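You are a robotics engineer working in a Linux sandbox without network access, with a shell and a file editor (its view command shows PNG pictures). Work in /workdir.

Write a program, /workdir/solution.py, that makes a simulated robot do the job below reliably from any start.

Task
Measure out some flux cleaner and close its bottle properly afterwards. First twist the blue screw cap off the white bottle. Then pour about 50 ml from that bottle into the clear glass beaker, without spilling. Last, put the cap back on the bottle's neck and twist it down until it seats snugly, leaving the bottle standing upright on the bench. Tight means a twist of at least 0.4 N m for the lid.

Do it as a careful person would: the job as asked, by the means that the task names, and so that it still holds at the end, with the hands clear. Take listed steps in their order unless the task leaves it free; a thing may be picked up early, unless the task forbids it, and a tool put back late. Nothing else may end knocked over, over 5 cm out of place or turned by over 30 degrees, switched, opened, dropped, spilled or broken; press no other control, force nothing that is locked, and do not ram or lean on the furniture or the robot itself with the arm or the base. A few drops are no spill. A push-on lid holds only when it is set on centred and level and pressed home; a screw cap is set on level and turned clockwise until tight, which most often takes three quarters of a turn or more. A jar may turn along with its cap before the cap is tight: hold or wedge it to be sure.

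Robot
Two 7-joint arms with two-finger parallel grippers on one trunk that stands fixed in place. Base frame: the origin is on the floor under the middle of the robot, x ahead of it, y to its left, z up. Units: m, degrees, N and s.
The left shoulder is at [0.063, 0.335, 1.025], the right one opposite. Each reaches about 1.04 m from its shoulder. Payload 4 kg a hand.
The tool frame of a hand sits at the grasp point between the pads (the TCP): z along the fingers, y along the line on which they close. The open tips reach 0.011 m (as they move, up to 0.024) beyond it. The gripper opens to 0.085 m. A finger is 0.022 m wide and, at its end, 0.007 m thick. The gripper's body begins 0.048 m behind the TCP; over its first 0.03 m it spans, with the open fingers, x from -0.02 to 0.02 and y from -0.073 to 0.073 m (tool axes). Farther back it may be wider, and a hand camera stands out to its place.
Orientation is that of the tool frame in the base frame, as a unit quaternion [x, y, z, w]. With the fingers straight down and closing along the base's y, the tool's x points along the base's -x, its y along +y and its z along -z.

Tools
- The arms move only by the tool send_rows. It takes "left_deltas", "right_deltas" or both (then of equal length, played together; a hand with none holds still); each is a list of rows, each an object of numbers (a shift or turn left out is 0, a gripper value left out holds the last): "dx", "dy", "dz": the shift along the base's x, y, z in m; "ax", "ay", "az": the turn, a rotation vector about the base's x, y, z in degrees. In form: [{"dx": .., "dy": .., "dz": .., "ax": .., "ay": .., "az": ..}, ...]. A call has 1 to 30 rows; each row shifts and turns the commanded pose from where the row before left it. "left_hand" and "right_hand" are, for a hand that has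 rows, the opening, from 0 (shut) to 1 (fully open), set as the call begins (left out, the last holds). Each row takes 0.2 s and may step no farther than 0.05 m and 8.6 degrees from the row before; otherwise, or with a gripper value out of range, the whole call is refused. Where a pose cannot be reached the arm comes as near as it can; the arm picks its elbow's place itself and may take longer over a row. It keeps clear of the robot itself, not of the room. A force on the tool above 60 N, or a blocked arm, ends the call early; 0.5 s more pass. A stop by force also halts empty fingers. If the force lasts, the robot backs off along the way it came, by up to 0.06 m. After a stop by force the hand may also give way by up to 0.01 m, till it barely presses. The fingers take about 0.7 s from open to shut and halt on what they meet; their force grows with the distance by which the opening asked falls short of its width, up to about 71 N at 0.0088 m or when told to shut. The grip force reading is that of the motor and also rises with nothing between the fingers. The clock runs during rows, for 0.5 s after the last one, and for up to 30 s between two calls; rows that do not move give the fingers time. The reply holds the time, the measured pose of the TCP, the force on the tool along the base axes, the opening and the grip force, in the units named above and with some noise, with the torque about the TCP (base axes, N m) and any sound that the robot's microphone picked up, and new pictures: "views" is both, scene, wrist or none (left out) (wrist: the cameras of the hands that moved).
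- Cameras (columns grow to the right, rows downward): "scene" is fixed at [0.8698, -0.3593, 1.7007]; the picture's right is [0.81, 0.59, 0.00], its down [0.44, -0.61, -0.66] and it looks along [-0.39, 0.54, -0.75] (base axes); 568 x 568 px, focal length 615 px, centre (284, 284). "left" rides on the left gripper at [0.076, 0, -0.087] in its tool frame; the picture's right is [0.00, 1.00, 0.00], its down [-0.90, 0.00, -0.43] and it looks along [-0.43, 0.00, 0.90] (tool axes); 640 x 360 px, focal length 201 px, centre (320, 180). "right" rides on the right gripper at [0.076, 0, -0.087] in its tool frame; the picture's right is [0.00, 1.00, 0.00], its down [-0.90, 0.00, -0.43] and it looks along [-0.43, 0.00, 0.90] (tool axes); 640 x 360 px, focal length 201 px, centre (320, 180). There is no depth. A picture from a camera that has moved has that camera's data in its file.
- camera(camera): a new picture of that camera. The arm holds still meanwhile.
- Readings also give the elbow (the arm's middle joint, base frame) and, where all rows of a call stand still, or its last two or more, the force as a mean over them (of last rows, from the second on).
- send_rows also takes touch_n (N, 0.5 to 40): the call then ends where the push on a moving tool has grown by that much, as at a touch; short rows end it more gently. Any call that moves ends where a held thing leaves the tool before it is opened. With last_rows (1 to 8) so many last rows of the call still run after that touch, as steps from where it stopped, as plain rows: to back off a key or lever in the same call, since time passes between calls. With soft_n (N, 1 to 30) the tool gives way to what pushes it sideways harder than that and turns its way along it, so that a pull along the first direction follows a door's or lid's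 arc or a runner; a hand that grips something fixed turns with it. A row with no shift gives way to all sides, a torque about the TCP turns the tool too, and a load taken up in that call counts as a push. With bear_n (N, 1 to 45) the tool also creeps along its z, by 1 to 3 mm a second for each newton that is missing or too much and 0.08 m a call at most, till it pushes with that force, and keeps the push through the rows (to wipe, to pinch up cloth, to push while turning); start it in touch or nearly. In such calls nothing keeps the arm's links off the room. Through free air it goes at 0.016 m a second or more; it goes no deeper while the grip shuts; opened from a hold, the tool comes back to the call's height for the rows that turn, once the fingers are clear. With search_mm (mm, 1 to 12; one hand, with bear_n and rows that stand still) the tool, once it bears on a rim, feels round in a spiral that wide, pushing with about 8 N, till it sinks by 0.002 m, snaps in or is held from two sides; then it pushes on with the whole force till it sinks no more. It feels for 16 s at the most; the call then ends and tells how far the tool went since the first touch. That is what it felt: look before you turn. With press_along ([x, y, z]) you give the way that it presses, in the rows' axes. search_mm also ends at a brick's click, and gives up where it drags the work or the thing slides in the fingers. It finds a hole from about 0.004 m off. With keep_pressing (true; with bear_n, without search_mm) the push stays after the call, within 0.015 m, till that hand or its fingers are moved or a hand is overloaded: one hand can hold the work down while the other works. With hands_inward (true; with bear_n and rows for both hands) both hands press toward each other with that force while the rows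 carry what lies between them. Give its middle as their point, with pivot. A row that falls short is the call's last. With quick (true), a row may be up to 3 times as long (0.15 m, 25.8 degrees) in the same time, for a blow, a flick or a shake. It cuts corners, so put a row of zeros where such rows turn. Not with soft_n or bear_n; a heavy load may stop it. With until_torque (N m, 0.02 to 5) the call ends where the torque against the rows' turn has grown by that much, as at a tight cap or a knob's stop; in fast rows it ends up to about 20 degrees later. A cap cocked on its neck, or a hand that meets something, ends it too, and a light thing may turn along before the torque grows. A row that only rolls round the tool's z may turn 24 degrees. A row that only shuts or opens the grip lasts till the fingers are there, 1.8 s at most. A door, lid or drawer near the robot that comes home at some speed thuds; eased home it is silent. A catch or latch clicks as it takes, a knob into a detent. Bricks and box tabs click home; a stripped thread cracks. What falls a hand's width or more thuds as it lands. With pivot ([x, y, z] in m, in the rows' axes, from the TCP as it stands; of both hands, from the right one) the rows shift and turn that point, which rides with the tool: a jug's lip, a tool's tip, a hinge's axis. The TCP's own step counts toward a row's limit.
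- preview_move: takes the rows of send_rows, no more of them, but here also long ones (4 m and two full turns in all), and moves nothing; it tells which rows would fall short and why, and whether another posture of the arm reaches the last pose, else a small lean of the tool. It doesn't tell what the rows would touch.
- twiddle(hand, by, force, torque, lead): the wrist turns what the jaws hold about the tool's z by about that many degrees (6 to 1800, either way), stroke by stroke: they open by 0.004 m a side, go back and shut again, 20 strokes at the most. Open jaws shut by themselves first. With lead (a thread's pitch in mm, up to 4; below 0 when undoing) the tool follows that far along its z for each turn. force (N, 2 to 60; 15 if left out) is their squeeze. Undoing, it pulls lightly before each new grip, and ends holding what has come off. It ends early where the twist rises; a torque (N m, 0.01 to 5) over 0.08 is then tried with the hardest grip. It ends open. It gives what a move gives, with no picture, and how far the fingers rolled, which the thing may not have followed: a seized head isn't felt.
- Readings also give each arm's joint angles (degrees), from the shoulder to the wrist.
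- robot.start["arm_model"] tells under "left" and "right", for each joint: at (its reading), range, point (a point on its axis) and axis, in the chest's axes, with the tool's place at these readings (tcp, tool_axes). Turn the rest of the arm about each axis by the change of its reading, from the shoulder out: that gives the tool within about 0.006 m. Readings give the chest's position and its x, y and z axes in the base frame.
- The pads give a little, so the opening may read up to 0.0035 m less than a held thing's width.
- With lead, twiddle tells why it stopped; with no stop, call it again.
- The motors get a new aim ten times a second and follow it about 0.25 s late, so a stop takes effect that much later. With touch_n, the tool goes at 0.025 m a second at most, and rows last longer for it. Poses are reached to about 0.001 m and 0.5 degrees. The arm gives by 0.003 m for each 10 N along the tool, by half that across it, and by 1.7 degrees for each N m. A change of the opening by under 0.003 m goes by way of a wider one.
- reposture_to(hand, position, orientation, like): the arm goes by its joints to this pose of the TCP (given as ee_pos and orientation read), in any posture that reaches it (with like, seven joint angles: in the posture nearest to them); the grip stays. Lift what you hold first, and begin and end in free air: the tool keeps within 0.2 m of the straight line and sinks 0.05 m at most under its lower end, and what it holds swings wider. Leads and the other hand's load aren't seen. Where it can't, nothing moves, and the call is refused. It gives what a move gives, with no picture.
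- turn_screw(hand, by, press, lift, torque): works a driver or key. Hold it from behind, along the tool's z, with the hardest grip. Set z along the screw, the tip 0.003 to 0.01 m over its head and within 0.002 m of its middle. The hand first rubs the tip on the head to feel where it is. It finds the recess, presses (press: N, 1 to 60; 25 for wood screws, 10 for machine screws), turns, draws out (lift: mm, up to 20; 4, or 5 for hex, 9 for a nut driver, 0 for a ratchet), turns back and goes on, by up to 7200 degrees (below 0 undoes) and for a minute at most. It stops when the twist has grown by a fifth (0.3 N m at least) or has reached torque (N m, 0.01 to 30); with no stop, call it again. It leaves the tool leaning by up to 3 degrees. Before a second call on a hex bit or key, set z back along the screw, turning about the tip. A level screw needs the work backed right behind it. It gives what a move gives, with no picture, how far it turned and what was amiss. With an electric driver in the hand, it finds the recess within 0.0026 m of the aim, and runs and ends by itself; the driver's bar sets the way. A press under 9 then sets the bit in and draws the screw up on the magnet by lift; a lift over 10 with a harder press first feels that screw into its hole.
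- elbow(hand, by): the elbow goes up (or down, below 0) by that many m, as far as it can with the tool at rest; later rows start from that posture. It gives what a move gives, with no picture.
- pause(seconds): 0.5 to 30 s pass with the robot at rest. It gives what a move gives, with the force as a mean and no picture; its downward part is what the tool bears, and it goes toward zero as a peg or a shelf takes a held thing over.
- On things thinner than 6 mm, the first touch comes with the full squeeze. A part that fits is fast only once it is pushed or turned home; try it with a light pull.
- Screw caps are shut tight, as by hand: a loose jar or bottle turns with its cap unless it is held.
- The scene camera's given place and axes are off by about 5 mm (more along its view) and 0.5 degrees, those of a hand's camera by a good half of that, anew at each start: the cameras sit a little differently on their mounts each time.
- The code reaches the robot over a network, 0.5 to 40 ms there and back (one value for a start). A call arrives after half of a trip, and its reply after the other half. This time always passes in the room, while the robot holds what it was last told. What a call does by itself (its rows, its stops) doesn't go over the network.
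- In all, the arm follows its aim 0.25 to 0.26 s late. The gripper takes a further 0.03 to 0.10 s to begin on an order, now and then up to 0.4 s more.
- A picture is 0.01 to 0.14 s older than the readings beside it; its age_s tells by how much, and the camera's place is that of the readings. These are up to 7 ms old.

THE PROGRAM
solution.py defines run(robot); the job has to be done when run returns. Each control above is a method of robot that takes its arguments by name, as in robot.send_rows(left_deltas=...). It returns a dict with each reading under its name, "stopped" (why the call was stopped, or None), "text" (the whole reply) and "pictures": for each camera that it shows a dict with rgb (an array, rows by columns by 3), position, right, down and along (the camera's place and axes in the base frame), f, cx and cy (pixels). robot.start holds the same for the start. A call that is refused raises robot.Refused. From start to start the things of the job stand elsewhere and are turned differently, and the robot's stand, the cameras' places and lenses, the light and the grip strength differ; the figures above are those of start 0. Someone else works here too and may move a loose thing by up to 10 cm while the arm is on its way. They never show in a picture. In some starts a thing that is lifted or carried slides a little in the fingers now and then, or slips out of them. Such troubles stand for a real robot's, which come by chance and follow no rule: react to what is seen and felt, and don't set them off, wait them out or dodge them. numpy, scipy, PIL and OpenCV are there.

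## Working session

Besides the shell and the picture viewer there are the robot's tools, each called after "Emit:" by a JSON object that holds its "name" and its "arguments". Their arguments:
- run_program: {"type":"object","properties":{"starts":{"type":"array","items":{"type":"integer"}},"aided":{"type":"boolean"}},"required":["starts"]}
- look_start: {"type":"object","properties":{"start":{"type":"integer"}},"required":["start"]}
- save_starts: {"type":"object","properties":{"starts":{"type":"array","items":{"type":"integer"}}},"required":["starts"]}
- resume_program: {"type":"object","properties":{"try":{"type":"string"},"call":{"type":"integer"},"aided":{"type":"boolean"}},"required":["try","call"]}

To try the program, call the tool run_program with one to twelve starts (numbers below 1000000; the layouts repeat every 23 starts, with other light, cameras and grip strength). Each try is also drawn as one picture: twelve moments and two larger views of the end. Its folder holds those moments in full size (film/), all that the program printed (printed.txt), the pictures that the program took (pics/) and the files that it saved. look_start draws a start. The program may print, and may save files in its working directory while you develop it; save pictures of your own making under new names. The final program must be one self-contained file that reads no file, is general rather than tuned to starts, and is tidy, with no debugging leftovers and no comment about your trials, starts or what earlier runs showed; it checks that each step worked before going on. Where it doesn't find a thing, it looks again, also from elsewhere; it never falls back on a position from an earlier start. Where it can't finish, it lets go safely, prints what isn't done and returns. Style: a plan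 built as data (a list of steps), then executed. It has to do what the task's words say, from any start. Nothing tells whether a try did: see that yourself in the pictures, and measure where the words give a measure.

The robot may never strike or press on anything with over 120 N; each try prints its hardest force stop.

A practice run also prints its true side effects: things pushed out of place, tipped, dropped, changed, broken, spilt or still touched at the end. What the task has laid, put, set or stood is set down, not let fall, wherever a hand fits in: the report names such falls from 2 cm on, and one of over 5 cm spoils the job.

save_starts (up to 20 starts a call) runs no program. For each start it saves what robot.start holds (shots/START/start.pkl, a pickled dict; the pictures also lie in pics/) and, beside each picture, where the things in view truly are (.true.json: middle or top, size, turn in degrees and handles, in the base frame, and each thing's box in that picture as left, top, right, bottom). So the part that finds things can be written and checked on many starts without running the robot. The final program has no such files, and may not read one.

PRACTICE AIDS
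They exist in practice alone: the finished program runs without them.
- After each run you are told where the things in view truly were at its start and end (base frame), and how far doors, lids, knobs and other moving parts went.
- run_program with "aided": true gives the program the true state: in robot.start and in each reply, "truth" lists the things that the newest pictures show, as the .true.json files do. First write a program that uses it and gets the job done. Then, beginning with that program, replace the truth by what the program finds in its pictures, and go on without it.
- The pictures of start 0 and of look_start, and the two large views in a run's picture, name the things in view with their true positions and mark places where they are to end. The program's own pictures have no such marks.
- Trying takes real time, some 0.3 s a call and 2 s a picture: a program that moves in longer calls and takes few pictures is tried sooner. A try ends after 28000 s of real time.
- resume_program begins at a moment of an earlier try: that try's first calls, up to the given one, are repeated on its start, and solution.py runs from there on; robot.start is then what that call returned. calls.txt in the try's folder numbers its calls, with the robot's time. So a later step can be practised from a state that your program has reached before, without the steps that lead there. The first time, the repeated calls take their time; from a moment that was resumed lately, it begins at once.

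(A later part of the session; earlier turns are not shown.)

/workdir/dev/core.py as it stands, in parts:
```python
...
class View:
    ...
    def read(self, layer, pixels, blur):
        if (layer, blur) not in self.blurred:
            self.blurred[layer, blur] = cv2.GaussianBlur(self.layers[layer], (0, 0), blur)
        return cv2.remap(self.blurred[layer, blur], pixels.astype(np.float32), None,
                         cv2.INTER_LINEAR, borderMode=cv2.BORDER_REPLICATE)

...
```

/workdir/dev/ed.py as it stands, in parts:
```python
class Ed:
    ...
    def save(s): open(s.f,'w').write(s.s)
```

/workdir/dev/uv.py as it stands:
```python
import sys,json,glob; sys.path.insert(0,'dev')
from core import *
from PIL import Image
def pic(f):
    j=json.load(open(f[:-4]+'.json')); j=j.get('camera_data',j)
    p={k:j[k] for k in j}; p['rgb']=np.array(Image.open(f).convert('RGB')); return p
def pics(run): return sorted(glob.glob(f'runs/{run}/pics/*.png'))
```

```bash
cd /workdir && for s in 4009 3 11 3002; do echo == $s; grep -E "see_cap|TROUBLE|twiddle|IN HAND|Traceback" runs/054_start$s/log.txt | cut -c1-210; done; cp dev/core.py solution.py; python -c "import solution"; rm -rf __pycache__
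```

```text
== 4009
29 42.5 take_bottle send_rows  flux IN HAND [-5.   0.3 -1.2] tilt 0;  
53 119.3 take_cap_off/twist twiddle  lid IN HAND [-0.8  0.2 15.6] tilt 21; it has come off its thread and is still held ['fingers rolled: -391.0', 'strokes: 4']
102 225.9 pour/go_to_beaker send_rows  flux IN HAND [-11.3   0.2  -1.8] tilt 60;  
111 235.7 pour/view_beaker send_rows  flux IN HAND [-14.4   0.1  -3.2] tilt 60;  
    176 see_cap lift 2.7 q 0.32 seat [-0.82  0.09 18.57] cap [ 0.22  0.   15.89] true [-0.77 -0.24 14.79]
182 378.0 tighten/twist twiddle  the twist at the wrist rose to the torque asked for ['fingers rolled: 251.0', 'strokes: 3']
206 416.1 put_bottle_down/let_bottle_go send_rows  flux IN HAND [-16.3  -0.2  -5.2] tilt 0; stopped in row 6 (left hand): the force on the tool changed by as much as was asked; the commanded pose now lies on th
== 3
28 40.0 take_bottle send_rows  flux IN HAND [-3.5 -0.2 -0.3] tilt 0;  
49 86.1 take_cap_off/twist twiddle  lid IN HAND [-0.8  0.2 15.1] tilt 22; it has come off its thread and is still held ['fingers rolled: -301.0', 'strokes: 3']
    121 see_cap lift 12.4 q 0.32 seat [ 1.16  0.9  28.18] cap [ 1.06 -0.   15.74] true [-0.7  -0.62 15.38]
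    128 see_cap lift 12.1 q 0.32 seat [ 1.31 -1.53 27.8 ] cap [ 1.06 -0.   15.72] true [-0.78  0.16 15.52]
    135 see_cap lift 11.9 q 0.33 seat [ 1.04 -0.52 27.56] cap [ 1.06 -0.   15.68] true [-0.41 -0.02 14.46]
    142 see_cap lift 12.1 q 0.32 seat [ 2.4  -0.37 27.54] cap [ 1.06 -0.   15.47] true [-1.16 -0.2  15.07]
    149 see_cap lift 2.4 q 0.26 seat [ 0.81  0.27 18.37] cap [ 1.06 -0.   15.94] true [-0.59 -0.48 14.66]
155 346.9 tighten/twist twiddle  the twist at the wrist rose to the torque asked for ['fingers rolled: 258.0', 'strokes: 4']
== 11
29 40.5 take_bottle send_rows  flux IN HAND [-4.5  0.6 -0.7] tilt 0;  
30 42.8 take_bottle send_rows  flux IN HAND [-59.8  -0.4   7.2] tilt 0;  
!!! TROUBLE 30 Slipped ('what the right hand held has slipped',) ['take_bottle'] [18.4, -14.3, 8.0, 93.2, 25.4, 63.0, 146.2] [13.0, 46.7, -8.3, 86.5, -2.7, -32.3, 8.1]
31 45.3 take_bottle/let_bottle_go pause  flux IN HAND [-69.   -0.3   8. ] tilt 0; force [1.33, 0.19, 18.18]  
52 70.0 take_bottle send_rows  flux IN HAND [-4.2  0.  -1.3] tilt 0;  
53 72.3 take_bottle send_rows  flux IN HAND [-30.9   0.3   4.3] tilt 1;  
!!! TROUBLE 55 Slipped ('the bottle has slid too far in the fingers',) ['take_bottle', 'check_hold'] [18.4, -14.3, 8.0, 93.2, 25.4, 63.0, 146.2] [13.0, 47.5, -7.8, 87.5, -1.5, -33.0, 6.9]
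78 104.1 take_bottle send_rows  flux IN HAND [-3.7 -0.5 -1. ] tilt 0;  
79 106.3 take_bottle send_rows  flux IN HAND [-42.5  -2.6   2.5] tilt 8;  
!!! TROUBLE 83 Slipped ('the bottle has slipped in the fingers',) ['take_bottle', 'check_hold', 'see_held'] [18.4, -14.3, 8.0, 93.2, 25.4, 63.0, 146.2] [13.7, 47.3, -6.8, 87.0, -1.9, -32.2, 6.8]
103 133.2 take_bottle send_rows  flux IN HAND [-3.8 -0.4 -0.9] tilt 0;  
125 180.1 take_cap_off/twist twiddle  lid IN HAND [-0.   0.2 15.7] tilt 21; it has come off its thread and is still held ['fingers rolled: -301.0', 'strokes: 3']
134 199.6 go_to_beaker/carry send_rows  flux IN HAND [-7.4  0.1 -0.3] tilt 2;  
184 312.1 present/carry send_rows  flux IN HAND [-10.9   0.   -1.8] tilt 2;  
200 332.7 recap/set_cap_on send_rows  lid IN HAND [-0.   0.1  9.8] tilt 22; stopped in row 19 (left hand): the force on the tool changed by as much as was asked; the commanded pose now lies on the row's line, a
    202 see_cap lift 11.8 q 0.27 seat [ 1.88  0.78 23.21] cap [ 0.66 -0.   11.42] true [-0.2   0.21  9.71]
    209 see_cap lift 2.2 q 0.26 seat [ 0.12  0.11 13.78] cap [ 0.66 -0.   11.54] true [-0.81  0.09 10.01]
215 386.7 tighten/twist twiddle  the twist at the wrist rose to the torque asked for ['fingers rolled: 258.0', 'strokes: 4']
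223 401.6 lower_bottle/carry send_rows  flux IN HAND [-16.3   0.1  -4.9] tilt 2;  
== 3002
28 40.0 take_bottle send_rows  flux IN HAND [-4.   0.1 -2.4] tilt 0;  
45 82.6 take_cap_off/twist twiddle  lid IN HAND [ 0.   0.3 15.3] tilt 22; it has come off its thread and is still held ['fingers rolled: -281.0', 'strokes: 3']
58 108.8 go_to_beaker/carry send_rows  flux IN HAND [-10.4   0.3  -4.6] tilt 3;  
    107 see_cap lift 2.6 q 0.28 seat [ 0.12 -0.16 17.84] cap [-0.1  0.  15.2] true [-0.13 -0.21 14.5 ]
113 300.5 tighten/twist twiddle  the twist at the wrist rose to the torque asked for ['fingers rolled: 252.0', 'strokes: 4']
```

Emit:
{"name": "run_program", "arguments": {"starts": [5001,5002,5003,5004,5005,5006,5007,5008,5009,5010,5011,5012]}}

```text
start 5001: the program ran to its end; ended at 374 s after 176 calls; force stops 0; side effects: none; picture: runs/055_start5001/film.png
truly, at the start (base frame, m): flux cleaner bottle middle [0.837, -0.059, 0.984], turned 87.0 degrees; lab beaker middle [0.873, 0.041, 0.947], turned -87.0 degrees
truly, at the end (base frame, m): flux cleaner bottle middle [0.835, -0.06, 0.984], turned 99.0 degrees; lab beaker middle [0.873, 0.041, 0.947], turned -87.0 degrees; lid middle [0.835, -0.06, 1.063], turned 171.0 degrees; steel parts dish middle [0.682, -0.27, 0.921], turned -90.0 degrees; flux cleaner spray bottle trigger middle [0.982, 0.141, 1.08], turned to -0.0 degrees (shut 0.0, open 20.0); flux cleaner spray bottle middle [0.982, 0.11, 1.012], turned -90.0 degrees; marker pen middle [0.72, -0.5, 0.909], turned -70.0 degrees; lot card middle [0.71, 0.43, 0.9], turned -88.0 degrees
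truly, parts that move: flux cleaner spray bottle trigger turns from 0 (shut) to 20 (open) degrees: -0 at the start, -0 to -0 on the way, -0 at the end; left side bench drawer slides from 0 (shut) to 415 (open) mm: 0 at the start, 0 to 0 on the way, 0 at the end; parts scale tare button slides from 0 (shut) to 2 (open) mm: -0 at the start, -0 to -0 on the way, -0 at the end
Done: about 55 ml poured, cap tight, bottle standing.

start 5002: the program ran to its end; ended at 342 s after 163 calls; force stops 0; side effects: none; picture: runs/055_start5002/film.png
truly, at the start (base frame, m): flux cleaner bottle middle [0.852, -0.071, 0.984], turned -42.0 degrees; lab beaker middle [0.804, -0.281, 0.947], turned 106.0 degrees
truly, at the end (base frame, m): flux cleaner bottle middle [0.849, -0.071, 0.984], turned -42.0 degrees; lab beaker middle [0.804, -0.281, 0.947], turned 106.0 degrees; lid middle [0.849, -0.071, 1.063], turned 50.0 degrees; steel parts dish middle [0.674, -0.22, 0.921], turned -90.0 degrees; flux cleaner spray bottle middle [0.974, 0.16, 1.012], turned -90.0 degrees; flux cleaner spray bottle trigger middle [0.974, 0.191, 1.08], turned to -0.0 degrees (shut 0.0, open 20.0); lot card middle [0.71, 0.32, 0.9], turned -93.0 degrees
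truly, parts that move: flux cleaner spray bottle trigger turns from 0 (shut) to 20 (open) degrees: -0 at the start, -0 to -0 on the way, -0 at the end; left side bench drawer slides from 0 (shut) to 415 (open) mm: 0 at the start, 0 to 0 on the way, 0 at the end; parts scale tare button slides from 0 (shut) to 2 (open) mm: -0 at the start, -0 to -0 on the way, -0 at the end; desk fan speed dial turns from 0 (shut) to 120 (open) degrees: 0 at the start, 0 to 0 on the way, 0 at the end
Done: about 50 ml poured, cap tight, bottle standing.

start 5003: the program ran to its end; ended at 310 s after 136 calls; force stops 0; side effects: none; picture: runs/055_start5003/film.png
truly, at the start (base frame, m): flux cleaner bottle middle [0.701, 0.189, 0.984], turned 29.0 degrees; lab beaker middle [0.843, 0.031, 0.947], turned -68.0 degrees; lid middle [0.701, 0.189, 1.063], turned 29.0 degrees
truly, at the end (base frame, m): flux cleaner bottle middle [0.701, 0.189, 0.984], turned 24.0 degrees; lab beaker middle [0.843, 0.031, 0.947], turned -69.0 degrees; lid middle [0.701, 0.189, 1.063], turned 120.0 degrees; lot card middle [0.76, 0.32, 0.9], turned -93.0 degrees; steel parts dish middle [0.81, -0.138, 0.921], turned -90.0 degrees; lot card middle [0.76, 0.48, 0.9], turned -88.0 degrees; ink pad middle [0.99, 0.35, 0.908], turned -90.0 degrees
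truly, parts that move: left side bench drawer slides from 0 (shut) to 415 (open) mm: 0 at the start, 0 to 0 on the way, 0 at the end; flux cleaner spray bottle trigger turns from 0 (shut) to 20 (open) degrees: -0 at the start, -0 to -0 on the way, -0 at the end; parts scale tare button slides from 0 (shut) to 2 (open) mm: -0 at the start, -0 to -0 on the way, -0 at the end
Done: about 50 ml poured, cap tight, bottle standing.

start 5004: the program ran to its end; ended at 371 s after 161 calls; force stops 0; side effects: none; picture: runs/055_start5004/film.png
truly, at the start (base frame, m): flux cleaner bottle middle [0.781, 0.057, 0.984], turned -114.0 degrees; lab beaker middle [0.951, -0.126, 0.947], turned 151.0 degrees
truly, at the end (base frame, m): flux cleaner bottle middle [0.781, 0.056, 0.984], turned -107.0 degrees; lab beaker middle [0.951, -0.126, 0.947], turned 151.0 degrees; lid middle [0.781, 0.056, 1.063], turned -19.0 degrees; steel parts dish middle [0.81, -0.081, 0.921], turned -90.0 degrees; lot card middle [0.76, 0.37, 0.9], turned -93.0 degrees
truly, parts that move: flux cleaner spray bottle trigger turns from 0 (shut) to 20 (open) degrees: -0 at the start, -0 to -0 on the way, -0 at the end; left side bench drawer slides from 0 (shut) to 415 (open) mm: 0 at the start, 0 to 0 on the way, 0 at the end; parts scale tare button slides from 0 (shut) to 2 (open) mm: -0 at the start, -0 to -0 on the way, -0 at the end
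Done: about 54 ml poured, cap tight, bottle standing.

start 5005: the program ran to its end; ended at 362 s after 181 calls; force stops 0; side effects: none; picture: runs/055_start5005/film.png
truly, at the start (base frame, m): flux cleaner bottle middle [0.772, 0.113, 0.984], turned 98.0 degrees; lab beaker middle [0.928, 0.052, 0.947], turned 89.0 degrees
truly, at the end (base frame, m): flux cleaner bottle middle [0.771, 0.112, 0.984], turned 98.0 degrees; lab beaker middle [0.928, 0.052, 0.947], turned 89.0 degrees; lid middle [0.771, 0.112, 1.063], turned -170.0 degrees; steel parts dish middle [0.76, -0.061, 0.921], turned -90.0 degrees; lot card middle [0.71, 0.37, 0.9], turned -93.0 degrees
truly, parts that move: flux cleaner spray bottle trigger turns from 0 (shut) to 20 (open) degrees: -0 at the start, -0 to -0 on the way, -0 at the end; left side bench drawer slides from 0 (shut) to 415 (open) mm: 0 at the start, 0 to 0 on the way, 0 at the end; parts scale tare button slides from 0 (shut) to 2 (open) mm: -0 at the start, -0 to -0 on the way, -0 at the end
Done: about 47 ml poured, cap tight, bottle standing.

start 5006: the program ran to its end; ended at 323 s after 151 calls; force stops 0; side effects: none; picture: runs/055_start5006/film.png
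truly, at the start (base frame, m): flux cleaner bottle middle [0.645, 0.147, 0.984], turned 61.0 degrees; lab beaker middle [0.801, 0.002, 0.947], turned 154.0 degrees; lid middle [0.645, 0.147, 1.063], turned 61.0 degrees
truly, at the end (base frame, m): flux cleaner bottle middle [0.645, 0.146, 0.984], turned 55.0 degrees; lab beaker middle [0.801, 0.002, 0.947], turned 154.0 degrees; lid middle [0.645, 0.146, 1.063], turned 155.0 degrees; lot card middle [0.71, 0.32, 0.9], turned -93.0 degrees
truly, parts that move: left side bench drawer slides from 0 (shut) to 415 (open) mm: 0 at the start, 0 to 0 on the way, 0 at the end; parts scale tare button slides from 0 (shut) to 2 (open) mm: -0 at the start, -0 to -0 on the way, -0 at the end; flux cleaner spray bottle trigger turns from 0 (shut) to 20 (open) degrees: -0 at the start, -0 to -0 on the way, -0 at the end
Done: about 47 ml poured, cap tight, bottle standing.

start 5007: the program ran to its end; ended at 386 s after 149 calls; force stops 0; side effects: none; picture: runs/055_start5007/film.png
truly, at the start (base frame, m): flux cleaner bottle middle [0.985, 0.02, 0.984], turned 170.0 degrees; lab beaker middle [0.842, 0.113, 0.947], turned -80.0 degrees
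truly, at the end (base frame, m): flux cleaner bottle middle [0.985, 0.02, 0.984], turned 172.0 degrees; lab beaker middle [0.842, 0.113, 0.947], turned -80.0 degrees; lid middle [0.985, 0.02, 1.063], turned -95.0 degrees; steel parts dish middle [0.886, -0.17, 0.921], turned -90.0 degrees; flux cleaner spray bottle middle [1.186, 0.21, 1.012], turned -90.0 degrees; flux cleaner spray bottle trigger middle [1.186, 0.241, 1.08], turned to -0.0 degrees (shut 0.0, open 20.0)
truly, parts that move: flux cleaner spray bottle trigger turns from 0 (shut) to 20 (open) degrees: -0 at the start, -0 to -0 on the way, -0 at the end; right side bench drawer slides from 0 (shut) to 415 (open) mm: 0 at the start, 0 to 0 on the way, 0 at the end; left side bench drawer slides from 0 (shut) to 415 (open) mm: 0 at the start, 0 to 0 on the way, 0 at the end; parts scale tare button slides from 0 (shut) to 2 (open) mm: -0 at the start, -0 to -0 on the way, -0 at the end
Done: about 51 ml poured, cap tight, bottle standing.

start 5008: the program ran to its end; ended at 373 s after 168 calls; force stops 0; side effects: none; picture: runs/055_start5008/film.png
truly, at the start (base frame, m): flux cleaner bottle middle [0.812, 0.227, 0.984], turned 55.0 degrees; lab beaker middle [0.681, 0.06, 0.947], turned 143.0 degrees
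truly, at the end (base frame, m): flux cleaner bottle middle [0.81, 0.228, 0.984], turned 55.0 degrees; lab beaker middle [0.681, 0.06, 0.947], turned 143.0 degrees; lid middle [0.81, 0.228, 1.063], turned 146.0 degrees; lot card middle [0.71, 0.32, 0.9], turned -93.0 degrees; ink pad middle [0.94, 0.35, 0.908], turned -90.0 degrees; flux cleaner spray bottle trigger middle [1.06, 0.281, 1.08], turned to -0.0 degrees (shut 0.0, open 20.0); lot card middle [0.71, 0.48, 0.9], turned -88.0 degrees; flux cleaner spray bottle middle [1.06, 0.25, 1.012], turned -90.0 degrees; rubber stamp middle [0.91, 0.48, 0.939], turned -90.0 degrees; steel parts dish middle [0.76, -0.129, 0.921], turned -90.0 degrees; marker pen middle [0.72, -0.45, 0.909], turned -70.0 degrees
truly, parts that move: flux cleaner spray bottle trigger turns from 0 (shut) to 20 (open) degrees: -0 at the start, -0 to -0 on the way, -0 at the end; left side bench drawer slides from 0 (shut) to 415 (open) mm: 0 at the start, 0 to 0 on the way, 0 at the end; right side bench drawer slides from 0 (shut) to 415 (open) mm: 0 at the start, 0 to 0 on the way, 0 at the end; desk fan vanes turns from 0 (shut) to 180 (open) degrees: 0 at the start, 0 to 0 on the way, 0 at the end; desk fan speed dial turns from 0 (shut) to 120 (open) degrees: 0 at the start, 0 to 0 on the way, 0 at the end
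Done: about 48 ml poured, cap tight, bottle standing.

start 5009: the program ran to its end; ended at 325 s after 149 calls; force stops 0; side effects: none; picture: runs/055_start5009/film.png
truly, at the start (base frame, m): flux cleaner bottle middle [0.814, 0.11, 0.984], turned 36.0 degrees; lab beaker middle [0.78, -0.06, 0.947], turned 37.0 degrees
truly, at the end (base frame, m): flux cleaner bottle middle [0.814, 0.109, 0.984], turned 29.0 degrees; lab beaker middle [0.78, -0.06, 0.947], turned 37.0 degrees; lid middle [0.814, 0.109, 1.063], turned 121.0 degrees; lot card middle [0.66, 0.27, 0.9], turned -93.0 degrees; flux cleaner spray bottle trigger middle [1.01, 0.198, 1.08], turned to -0.0 degrees (shut 0.0, open 20.0); flux cleaner spray bottle middle [1.01, 0.167, 1.012], turned -90.0 degrees; ink pad middle [0.89, 0.3, 0.908], turned -90.0 degrees; rubber stamp middle [0.86, 0.43, 0.939], turned -90.0 degrees; steel parts dish middle [0.71, -0.212, 0.921], turned -90.0 degrees; marker pen middle [0.67, -0.5, 0.909], turned -70.0 degrees
truly, parts that move: flux cleaner spray bottle trigger turns from 0 (shut) to 20 (open) degrees: -0 at the start, -0 to -0 on the way, -0 at the end; left side bench drawer slides from 0 (shut) to 415 (open) mm: 0 at the start, 0 to 0 on the way, 0 at the end; right side bench drawer slides from 0 (shut) to 415 (open) mm: 0 at the start, 0 to 0 on the way, 0 at the end; desk fan vanes turns from 0 (shut) to 180 (open) degrees: 0 at the start, 0 to 0 on the way, 0 at the end; desk fan speed dial turns from 0 (shut) to 120 (open) degrees: 0 at the start, 0 to 0 on the way, 0 at the end
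Done: about 47 ml poured, cap tight, bottle standing.

start 5010: the program ran to its end; ended at 319 s after 149 calls; force stops 0; side effects: none; picture: runs/055_start5010/film.png
truly, at the start (base frame, m): flux cleaner bottle middle [0.861, 0.185, 0.984], turned -31.0 degrees; lab beaker middle [0.827, -0.118, 0.947], turned 62.0 degrees
truly, at the end (base frame, m): flux cleaner bottle middle [0.861, 0.185, 0.984], turned -32.0 degrees; lab beaker middle [0.827, -0.118, 0.947], turned 62.0 degrees; lid middle [0.861, 0.185, 1.063], turned 57.0 degrees; lot card middle [0.71, 0.32, 0.9], turned -93.0 degrees; flux cleaner spray bottle trigger middle [1.06, 0.128, 1.08], turned to -0.0 degrees (shut 0.0, open 20.0); ink pad middle [0.94, 0.35, 0.908], turned -90.0 degrees; flux cleaner spray bottle middle [1.06, 0.097, 1.012], turned -90.0 degrees; rubber stamp middle [0.91, 0.48, 0.939], turned -90.0 degrees; lot card middle [0.71, 0.48, 0.9], turned -88.0 degrees; marker pen middle [0.72, -0.45, 0.909], turned -70.0 degrees
truly, parts that move: flux cleaner spray bottle trigger turns from 0 (shut) to 20 (open) degrees: -0 at the start, -0 to -0 on the way, -0 at the end; left side bench drawer slides from 0 (shut) to 415 (open) mm: 0 at the start, 0 to 0 on the way, 0 at the end; right side bench drawer slides from 0 (shut) to 415 (open) mm: 0 at the start, 0 to 0 on the way, 0 at the end; desk fan vanes turns from 0 (shut) to 180 (open) degrees: 0 at the start, 0 to 0 on the way, 0 at the end; desk fan speed dial turns from 0 (shut) to 120 (open) degrees: 0 at the start, 0 to 0 on the way, 0 at the end
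Done: about 52 ml poured, cap tight, bottle standing.

start 5011: the program ran to its end; ended at 376 s after 183 calls; force stops 0; side effects: none; picture: runs/055_start5011/film.png
truly, at the start (base frame, m): flux cleaner bottle middle [0.853, 0.337, 0.984], turned -118.0 degrees; lab beaker middle [0.7, -0.028, 0.947], turned -15.0 degrees
truly, at the end (base frame, m): flux cleaner bottle middle [0.853, 0.339, 0.984], turned -118.0 degrees; lab beaker middle [0.7, -0.028, 0.947], turned -15.0 degrees; lid middle [0.853, 0.339, 1.063], turned -28.0 degrees; lot card middle [0.76, 0.37, 0.9], turned -93.0 degrees; lot card middle [0.76, 0.53, 0.9], turned -88.0 degrees; ink pad middle [0.99, 0.4, 0.908], turned -90.0 degrees; rubber stamp middle [0.96, 0.53, 0.939], turned -90.0 degrees; flux cleaner spray bottle trigger middle [1.157, 0.241, 1.08], turned to -0.0 degrees (shut 0.0, open 20.0); flux cleaner spray bottle middle [1.157, 0.21, 1.012], turned -90.0 degrees
truly, parts that move: left side bench drawer slides from 0 (shut) to 415 (open) mm: 0 at the start, 0 to 0 on the way, 0 at the end; flux cleaner spray bottle trigger turns from 0 (shut) to 20 (open) degrees: -0 at the start, -0 to -0 on the way, -0 at the end; parts scale tare button slides from 0 (shut) to 2 (open) mm: -0 at the start, -0 to -0 on the way, -0 at the end; right side bench drawer slides from 0 (shut) to 415 (open) mm: 0 at the start, 0 to 0 on the way, 0 at the end; desk fan vanes turns from 0 (shut) to 180 (open) degrees: 0 at the start, 0 to 0 on the way, 0 at the end; desk fan speed dial turns from 0 (shut) to 120 (open) degrees: 0 at the start, 0 to 0 on the way, 0 at the end
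Done: about 48 ml poured, cap tight, bottle standing.

start 5012: the program ran to its end; ended at 382 s after 167 calls; force stops 0; side effects: none; picture: runs/055_start5012/film.png
truly, at the start (base frame, m): flux cleaner bottle middle [0.801, 0.114, 0.984], turned -132.0 degrees; lab beaker middle [0.801, -0.088, 0.947], turned 17.0 degrees
truly, at the end (base frame, m): flux cleaner bottle middle [0.801, 0.114, 0.984], turned -133.0 degrees; lab beaker middle [0.801, -0.088, 0.947], turned 17.0 degrees; lid middle [0.801, 0.114, 1.063], turned -42.0 degrees; flux cleaner spray bottle trigger middle [0.996, 0.191, 1.08], turned to -0.0 degrees (shut 0.0, open 20.0); lot card middle [0.71, 0.32, 0.9], turned -93.0 degrees; flux cleaner spray bottle middle [0.996, 0.16, 1.012], turned -90.0 degrees; ink pad middle [0.94, 0.35, 0.908], turned -90.0 degrees; lot card middle [0.71, 0.48, 0.9], turned -88.0 degrees; steel parts dish middle [0.696, -0.22, 0.921], turned -90.0 degrees; rubber stamp middle [0.91, 0.48, 0.939], turned -90.0 degrees; marker pen middle [0.72, -0.45, 0.909], turned -70.0 degrees
truly, parts that move: flux cleaner spray bottle trigger turns from 0 (shut) to 20 (open) degrees: -0 at the start, -0 to -0 on the way, -0 at the end; left side bench drawer slides from 0 (shut) to 415 (open) mm: 0 at the start, 0 to 0 on the way, 0 at the end; right side bench drawer slides from 0 (shut) to 415 (open) mm: 0 at the start, 0 to 0 on the way, 0 at the end; desk fan vanes turns from 0 (shut) to 180 (open) degrees: 0 at the start, 0 to 0 on the way, 0 at the end; desk fan speed dial turns from 0 (shut) to 120 (open) degrees: 0 at the start, 0 to 0 on the way, 0 at the end
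Done: about 53 ml poured, cap tight, bottle standing.
```

```bash
cd /workdir && cmp solution.py dev/core.py && echo same && sed -e 's/^B=.*/B={5001:(.873,.041),5002:(.804,-.281),5003:(.843,.031),5004:(.951,-.126),5005:(.928,.052),5006:(.801,.002),5007:(.842,.113),5008:(.681,.06),5009:(.78,-.06),5010:(.827,-.118),5011:(.7,-.028),5012:(.801,-.088)}/' dev/t46.py > dev/t71.py && python dev/t71.py 055 && ls -la dev/levels.png && ls runs/055_start5001 runs/055_start5001/film
```

```text
same
-rw-r--r-- 1 agent agent 1474726 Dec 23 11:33 dev/levels.png
runs/055_start5001:
calls.txt
film
film.png
pics
printed.txt
solution.py

runs/055_start5001/film:
00_0s.png
01_26s.png
02_35s.png
03_52s.png
04_68s.png
05_110s.png
06_125s.png
07_186s.png
08_224s.png
09_266s.png
10_332s.png
11_374s.png
```

View /workdir/dev/levels.png

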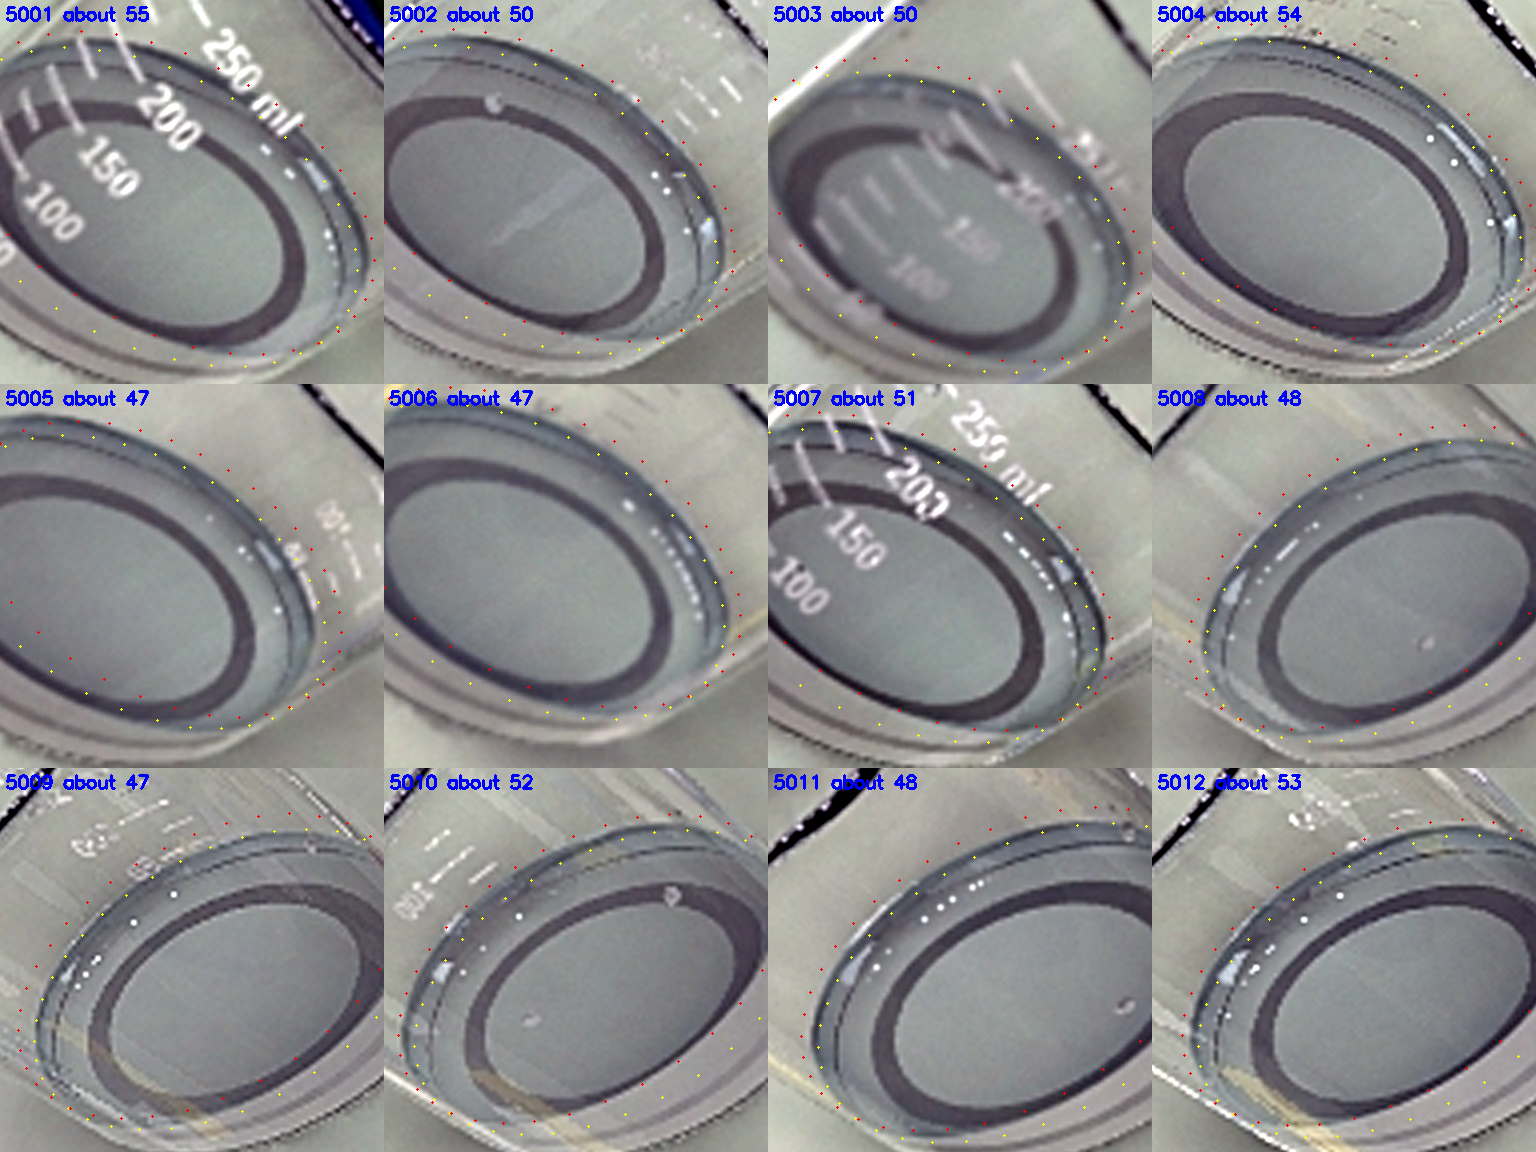

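View /workdir/runs/055_start5001/film.png

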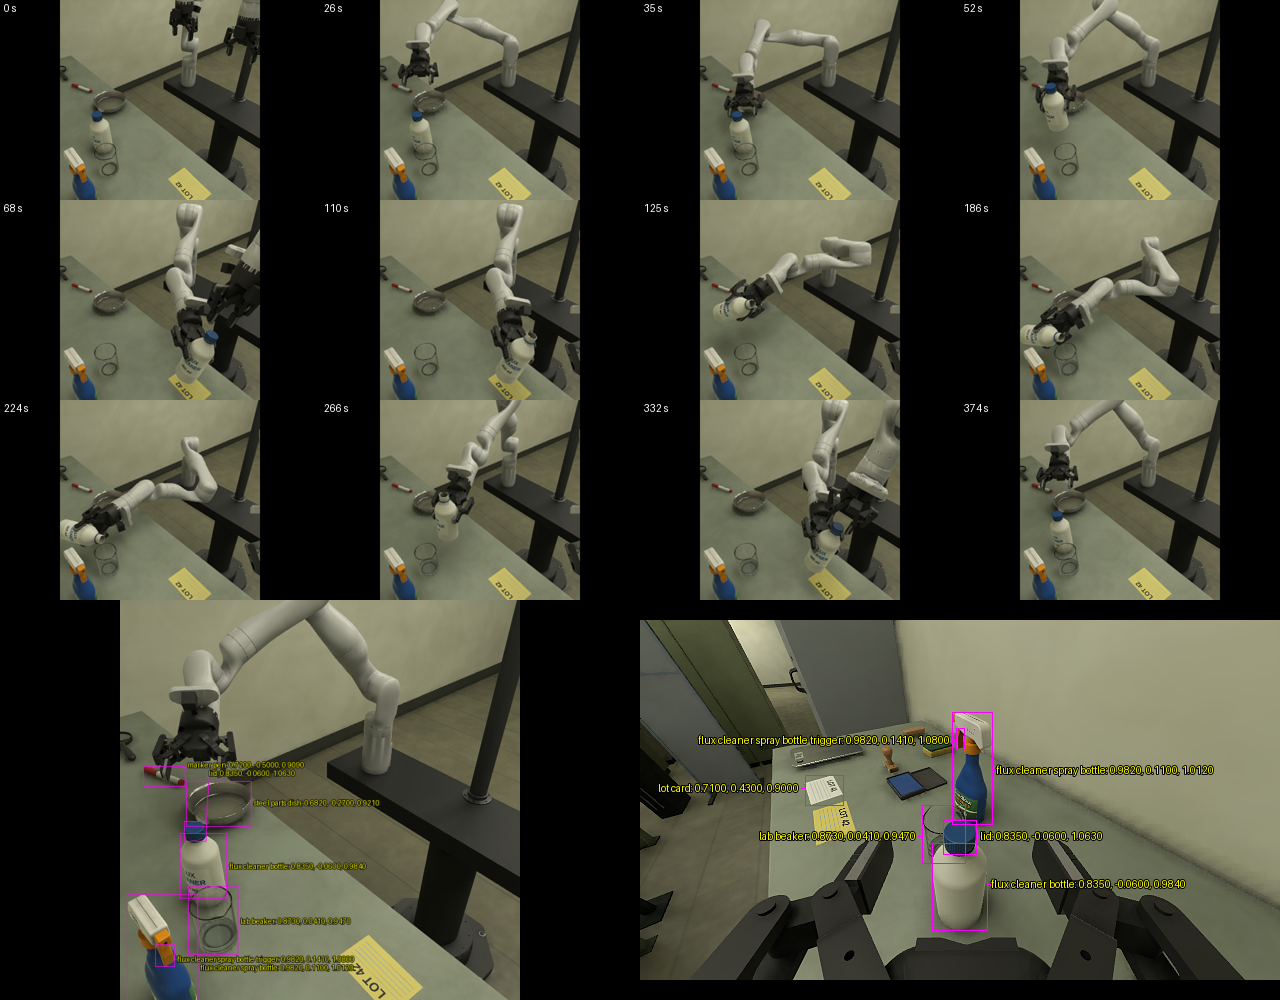

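```bash
cd /workdir && diff <(cat runs/049_start0/solution.py) dev/core.py | grep '^<' | tail -45; cat runs/049_start0/printed.txt; for s in 5001 5004 5005 5006 5009; do echo == $s; python - <<E
L=[l.split() for l in open('runs/055_start$s/calls.txt') if l[0].isdigit()]
p=0
for l in L:
    t=float(l[1])
    if l[3]=='pause' and t-p>7: print(l[0],t,round(t-p,1))
    p=t
E
done; cat dev/uv.py
```

```text
< wrap(Gauge, 'millilitres', lambda r, g, v: f"{r} model {SPY.job.poured:.1f} rim {g.steady(v)[1]:.2f}/{g.clear:.2f} peak {(g.profile(v, g.steady(v)[0] + g.offset) - g.empty).max():.2f}")
< wrap(Job, 'dose', lambda r, j, w, t: f'TILT {r} asked {t:.2f} true ml {15.2 * ((r or 0) - 80.71):.1f}')
< wrap(Job, 'measure', lambda r, j, *a: f'poured {j.poured:.1f}')
< wrap(Arms, 'raise_elbow', lambda r, a, h: f"{a.now[h + '_joint angles']}")
< wrap(Job, 'carry', lambda r, j, *a: f"{j.arms.now[j.holder + '_joint angles']}")
< wrap(Job, 'see_cap', lambda r, j: f"lift {r * 1000:.1f} q {LASTQ[0]:.2f} seat {j.cap_seat() * 1000} cap {j.cap * 1000} true {j.arms.pose(j.capper).inverse().point(true('lid')) * 1000}")
< wrap(G, 'likeliest_spot', lambda r, g, m: f'{r * 1000}')
< wrap(Job, 'choose_hands', lambda r, j: j.holder)
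< wrap(Job, 'present', lambda r, j: f"{j.arms.pose(j.holder).point(j.hold.mouth)}")
< wrap(Job, 'bring_capper', lambda r, j: f"{j.arms.now[j.capper + '_joint angles']}")
< wrap(Job, 'go_to_beaker', lambda r, j: f"{r[0]} {j.arms.now[j.holder + '_joint angles']}")
< LASTQ = [0]; _search = search
< def search(*a):
<     r = _search(*a); LASTQ[0] = r[1]; return r
< _init = Job.__init__
< def init(s, robot): _init(s, robot); robot.job = s
< Job.__init__ = init
< _tinit = Trouble.__init__
< def tinit(s, *a):
<     _tinit(s, *a); say('!!! TROUBLE', SPY.n, type(s).__name__, a, [fr.name for fr in traceback.extract_stack() if fr.name in vars(Job)], SPY.now['left_joint angles'], SPY.now['right_joint angles'])
< Trouble.__init__ = tinit
< _run = run
< def run(robot):
<     global SPY
<     SPY = Spy(robot)
<     try: _run(SPY)
<     except Exception as e: say(traceback.format_exc()); print('CRASH', repr(e)[:150])
<     say('END', SPY.now['time_s'])
< def lying_err(r, views, *a):
<     c, l = true('flux cleaner bottle'), true('lid'); ax = unit(l - c)
<     return f"mouth {r[0][:2] * 1000} yaw {r[1]:.1f} strength {r[2]:.2f} q {LASTQ[0]:.2f} err {(r[0] - c - 0.084 * flat(r[1]))[:2] * 1000} yaw err {(r[1] - heading(ax) + 180) % 360 - 180:.1f} z {c[2]}"
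< wrap(G, 'fit_lying', lying_err)
< wrap(Job, 'grip_lying', lambda r, j, m, y, roll: f"{r} {j.holder} lean {j.hold.lean} roll {roll} {j.arms.now[j.holder + '_joint angles']}")
< wrap(Job, 'plan_laying', lambda r, j, *a: f"{r.p} yaw {heading(r.R.apply(j.hold.axis)):.0f}")
< wrap(Arms, 'reposture', lambda r, a, h, p, like: f"{h} like {np.round(like)} got {a.now[h + '_joint angles']}")
< _weigh = Arms.weigh; W0 = []
< def weigh(s, hand, seconds):
<     if seconds == 30 and not W0:
<         W0.extend(_weigh(s, hand, 30) for _ in range(8)); return W0[0]
<     return _weigh(s, hand, seconds)
< Arms.weigh = weigh
< def final(job):
<     W1 = [_weigh(job.arms, job.holder, 30) for _ in range(8)]
<     print('W', np.round(W0, 2), np.round(W1, 2), 'ml', round((np.mean(W0) - np.mean(W1)) / N_PER_ML, 1), 'model', round(job.poured, 1))
< PLAN[4:] = [('weigh', final, lambda job: True)]
W [2.43 2.43 2.42 2.39 2.43 2.44 2.45 2.49] [2.04 2.   2.   2.06 2.02 1.97 2.03 1.98] ml 54.5 model 55.5
Done: about 56 ml poured, cap tight, bottle standing.
== 5001
76 160.0 31.0
82 176.4 8.6
95 200.5 8.5
106 223.8 8.6
118 248.3 8.5
== 5004
75 163.2 31.0
81 178.9 8.5
92 201.7 8.5
98 239.0 30.9
== 5005
68 155.6 31.1
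74 171.1 8.5
85 193.4 8.5
== 5006
73 158.6 31.1
79 173.6 8.5
90 195.8 8.5
== 5009
75 183.3 31.0
81 198.4 8.5
92 220.7 8.6
import sys,json,glob; sys.path.insert(0,'dev')
from core import *
from PIL import Image
def pic(f):
    j=json.load(open(f[:-4]+'.json')); j=j.get('camera_data',j)
    p={k:j[k] for k in j}; p['rgb']=np.array(Image.open(f).convert('RGB')); return p
def pics(run): return sorted(glob.glob(f'runs/{run}/pics/*.png'))
```

```bash
cd /workdir && for d in runs/049_start*; do head -1 $d/printed.txt | python -c "
import sys,re,numpy as np
l=sys.stdin.read(); m=re.findall(r'\[(.*?)\]',l)
print('$d',[round(np.array(x.split(),float).mean(),3) for x in m], l[l.rfind(']')+1:].strip())"; done
for s in 5001:118 5004:92 5005:85 5006:90; do echo == $s; n=${s#*:}; awk -v n=$n '$1>=n && $1<=n+8' runs/055_start${s%:*}/calls.txt | tr '\n' ';'; echo; done
cat > solution.py <<'E'
import numpy as np
def run(robot):
    W = []
    for _ in range(16):
        r = robot.pause(seconds=30)
        hand = max(('left', 'right'), key=lambda h: r[h + '_finger_gap'])
        W.append(-r[hand + '_mean force'][2])
    print(hand, r[hand + '_finger_gap'], 'mean', round(np.mean(W), 3), '+-', round(np.std(W) / 4, 3))
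E
```

```text
runs/049_start0 [np.float64(2.435), np.float64(2.013)] ml 54.5 model 55.5
runs/049_start1 [np.float64(2.418), np.float64(2.022)] ml 51.0 model 49.1
runs/049_start10 [np.float64(2.441), np.float64(2.081)] ml 46.5 model 49.9
runs/049_start11 [] 
numpy/_core/fromnumeric.py:3860: RuntimeWarning: Mean of empty slice.
runs/049_start2 [np.float64(2.45), np.float64(2.086)] ml 46.9 model 50.5
runs/049_start4 [np.float64(2.444), np.float64(2.064)] ml 49.0 model 49.3
runs/049_start5 [np.float64(2.448), np.float64(2.064)] ml 49.5 model 51.1
runs/049_start6 [np.float64(2.456), np.float64(2.105)] ml 45.3 model 48.4
runs/049_start8 [np.float64(2.436), np.float64(2.052)] ml 49.5 model 47.9
runs/049_start9 [np.float64(2.441), np.float64(2.026)] ml 53.5 model 51.6
== 5001:118
118 248.3 s pause;119 249.9 s send_rows;120 251.9 s pause;121 253.9 s send_rows;122 254.6 s send_rows;123 255.7 s pause;124 255.7 s camera;125 261.4 s send_rows;126 262.1 s send_rows;
== 5004:92
92 201.7 s pause;93 203.2 s send_rows;94 205.3 s pause;95 207.0 s send_rows;96 208.0 s pause;97 208.1 s camera;98 239.0 s pause;99 244.4 s send_rows;100 245.1 s send_rows;
== 5005:85
85 193.4 s pause;86 195.0 s send_rows;87 197.0 s pause;88 198.9 s send_rows;89 199.9 s pause;90 199.9 s camera;91 205.6 s send_rows;92 206.4 s send_rows;93 207.5 s send_rows;
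== 5006:90
90 195.8 s pause;91 197.4 s send_rows;92 199.4 s pause;93 201.3 s send_rows;94 202.4 s pause;95 202.4 s camera;96 208.1 s send_rows;97 209.2 s send_rows;98 210.5 s send_rows;
```

Emit:
{"name": "resume_program", "arguments": {"try": "055_start5001", "call": 124}}

```text
start 5001: the program ran to its end; ended at 744 s after 16 calls; force stops 0; side effects: wash tipped; wash is still touched; wash/cap is still touched; picture: runs/056_start5001/film.png
truly, at the start (base frame, m): flux cleaner bottle middle [0.837, -0.059, 0.984], turned 87.0 degrees; lab beaker middle [0.873, 0.041, 0.947], turned -87.0 degrees
truly, at the end (base frame, m): flux cleaner bottle middle [0.838, -0.073, 1.02], turned 51.0 degrees; lab beaker middle [0.873, 0.041, 0.947], turned -87.0 degrees; flux cleaner spray bottle middle [0.982, 0.11, 1.012], turned -90.0 degrees; flux cleaner spray bottle trigger middle [0.982, 0.141, 1.08], turned to -0.0 degrees (shut 0.0, open 20.0); steel parts dish middle [0.682, -0.27, 0.921], turned -90.0 degrees; lot card middle [0.71, 0.43, 0.9], turned -88.0 degrees; parts scale tare button middle [0.674, 0.615, 0.919], slid to -0.0 (shut 0.0, open 0.002); rubber stamp middle [0.91, 0.43, 0.939], turned -90.0 degrees; parts scale middle [0.76, 0.67, 0.909], turned -90.0 degrees; lot card middle [0.71, 0.27, 0.9], turned -93.0 degrees; ink pad middle [0.94, 0.3, 0.908], turned -90.0 degrees; left side bench drawer middle [0.787, 0.354, 0.778], slid to 0.0 (shut 0.0, open 0.415)
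truly, parts that move: flux cleaner spray bottle trigger turns from 0 (shut) to 20 (open) degrees: -0 at the start, -0 to -0 on the way, -0 at the end; right side bench drawer slides from 0 (shut) to 415 (open) mm: 0 at the start, 0 to 0 on the way, 0 at the end; left side bench drawer slides from 0 (shut) to 415 (open) mm: 0 at the start, 0 to 0 on the way, 0 at the end; parts scale tare button slides from 0 (shut) to 2 (open) mm: -0 at the start, -0 to -0 on the way, -0 at the end
right 0.0652 mean 2.027 +- 0.009
```

Emit:
{"name": "resume_program", "arguments": {"try": "055_start5004", "call": 97}}

```text
start 5004: the program ran to its end; ended at 697 s after 16 calls; force stops 0; side effects: wash tipped; wash is still touched; wash/cap is still touched; picture: runs/057_start5004/film.png
truly, at the start (base frame, m): flux cleaner bottle middle [0.781, 0.057, 0.984], turned -114.0 degrees; lab beaker middle [0.951, -0.126, 0.947], turned 151.0 degrees
truly, at the end (base frame, m): flux cleaner bottle middle [0.89, -0.228, 1.021], turned -141.0 degrees; lab beaker middle [0.951, -0.126, 0.947], turned 151.0 degrees; steel parts dish middle [0.81, -0.081, 0.921], turned -90.0 degrees; marker pen middle [0.77, -0.4, 0.909], turned -70.0 degrees; lot card middle [0.76, 0.53, 0.9], turned -88.0 degrees; right side bench drawer middle [0.837, -0.354, 0.778], slid to 0.0 (shut 0.0, open 0.415); lot card middle [0.76, 0.37, 0.9], turned -93.0 degrees; parts scale tare button middle [0.724, 0.715, 0.919], slid to -0.0 (shut 0.0, open 0.002); ink pad middle [0.99, 0.4, 0.908], turned -90.0 degrees; parts scale middle [0.81, 0.77, 0.909], turned -90.0 degrees; desk fan plug middle [1.288, -0.3, 1.09], turned -90.0 degrees; left side bench drawer middle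 [0.837, 0.454, 0.778], slid to 0.0 (shut 0.0, open 0.415)
truly, parts that move: left side bench drawer slides from 0 (shut) to 415 (open) mm: 0 at the start, 0 to 0 on the way, 0 at the end; parts scale tare button slides from 0 (shut) to 2 (open) mm: -0 at the start, -0 to -0 on the way, -0 at the end; right side bench drawer slides from 0 (shut) to 415 (open) mm: 0 at the start, 0 to 0 on the way, 0 at the end
right 0.0649 mean 2.073 +- 0.008
```

Emit:
{"name": "resume_program", "arguments": {"try": "055_start5005", "call": 90}}

```text
start 5005: the program ran to its end; ended at 688 s after 16 calls; force stops 0; side effects: wash tipped; wash is still touched; wash/cap is still touched; picture: runs/058_start5005/film.png
truly, at the start (base frame, m): flux cleaner bottle middle [0.772, 0.113, 0.984], turned 98.0 degrees; lab beaker middle [0.928, 0.052, 0.947], turned 89.0 degrees
truly, at the end (base frame, m): flux cleaner bottle middle [0.89, -0.058, 1.021], turned 74.0 degrees; lab beaker middle [0.928, 0.052, 0.947], turned 89.0 degrees; lid middle [0.739, 0.497, 1.171], turned 114.0 degrees; steel parts dish middle [0.76, -0.061, 0.921], turned -90.0 degrees; lot card middle [0.71, 0.53, 0.9], turned -88.0 degrees; lot card middle [0.71, 0.37, 0.9], turned -93.0 degrees; rubber stamp middle [0.91, 0.53, 0.939], turned -90.0 degrees; ink pad middle [0.94, 0.4, 0.908], turned -90.0 degrees; parts scale tare button middle [0.674, 0.715, 0.919], slid to -0.0 (shut 0.0, open 0.002); parts scale middle [0.76, 0.77, 0.909], turned -90.0 degrees; right side bench drawer middle [0.787, -0.354, 0.778], slid to 0.0 (shut 0.0, open 0.415); marker pen middle [0.72, -0.4, 0.909], turned -70.0 degrees; flux cleaner spray bottle middle [1.06, 0.319, 1.012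], turned -90.0 degrees; left side bench drawer middle [0.787, 0.454, 0.778], slid to 0.0 (shut 0.0, open 0.415); desk fan plug middle [1.238, -0.3, 1.09], turned -90.0 degrees
truly, parts that move: left side bench drawer slides from 0 (shut) to 415 (open) mm: 0 at the start, 0 to 0 on the way, 0 at the end; parts scale tare button slides from 0 (shut) to 2 (open) mm: -0 at the start, -0 to -0 on the way, -0 at the end; right side bench drawer slides from 0 (shut) to 415 (open) mm: 0 at the start, 0 to 0 on the way, 0 at the end
right 0.0669 mean 2.061 +- 0.009
```

Emit:
{"name": "resume_program", "arguments": {"try": "055_start5006", "call": 95}}

```text
start 5006: the program ran to its end; ended at 691 s after 16 calls; force stops 0; side effects: wash tipped; wash is still touched; wash/cap is still touched; picture: runs/059_start5006/film.png
truly, at the start (base frame, m): flux cleaner bottle middle [0.645, 0.147, 0.984], turned 61.0 degrees; lab beaker middle [0.801, 0.002, 0.947], turned 154.0 degrees; lid middle [0.645, 0.147, 1.063], turned 61.0 degrees
truly, at the end (base frame, m): flux cleaner bottle middle [0.762, -0.109, 1.02], turned 32.0 degrees; lab beaker middle [0.801, 0.002, 0.947], turned 154.0 degrees; lid middle [0.737, 0.495, 1.171], turned 74.0 degrees; steel parts dish middle [0.84, -0.22, 0.921], turned -90.0 degrees; lot card middle [0.71, 0.48, 0.9], turned -88.0 degrees; rubber stamp middle [0.91, 0.48, 0.939], turned -90.0 degrees; parts scale tare button middle [0.674, 0.665, 0.919], slid to -0.0 (shut 0.0, open 0.002); lot card middle [0.71, 0.32, 0.9], turned -93.0 degrees; parts scale middle [0.76, 0.72, 0.909], turned -90.0 degrees; ink pad middle [0.94, 0.35, 0.908], turned -90.0 degrees; marker pen middle [0.72, -0.45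, 0.909], turned -70.0 degrees; right side bench drawer middle [0.787, -0.404, 0.778], slid to 0.0 (shut 0.0, open 0.415); left side bench drawer middle [0.787, 0.404, 0.778], slid to 0.0 (shut 0.0, open 0.415)
truly, parts that move: left side bench drawer slides from 0 (shut) to 415 (open) mm: 0 at the start, 0 to 0 on the way, 0 at the end; parts scale tare button slides from 0 (shut) to 2 (open) mm: -0 at the start, -0 to -0 on the way, -0 at the end; right side bench drawer slides from 0 (shut) to 415 (open) mm: 0 at the start, 0 to 0 on the way, 0 at the end
right 0.0652 mean 2.092 +- 0.006
```

```bash
cd /workdir && cp dev/core.py solution.py && cmp solution.py runs/055_start5012/solution.py && echo "solution.py is the tested file" && python - <<'E'
for s,w,m in((5001,2.027,55),(5004,2.073,54),(5005,2.061,47),(5006,2.092,47)): print(s,'weighed',round((2.441-w)/.00775,1),'program',m)
from PIL import Image
import glob
ims=[Image.open(sorted(glob.glob(f'runs/055_start{s}/film/*.png'))[-1]).convert('RGB').resize((380,380)) for s in range(5001,5013)]
o=Image.new('RGB',(1520,1140))
for i,m in enumerate(ims): o.paste(m,(380*(i%4),380*(i//4)))
o.save('dev/ends.png')
E
grep -nE "open\(|pickle|truth|import |\.json" solution.py; grep -niE "#.*(start [0-9]|trial|run [0-9]|earlier run)" solution.py; python -m pyflakes solution.py 2>&1 | head
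```

```text
solution.py is the tested file
5001 weighed 53.4 program 55
5004 weighed 47.5 program 54
5005 weighed 49.0 program 47
5006 weighed 45.0 program 47
10:import copy
11:import itertools
12:from contextlib import suppress
13:from typing import NamedTuple
15:import cv2
16:import numpy as np
17:from scipy.ndimage import binary_fill_holes, maximum_filter
18:from scipy.spatial.transform import Rotation
python3.13: No module named pyflakes
```

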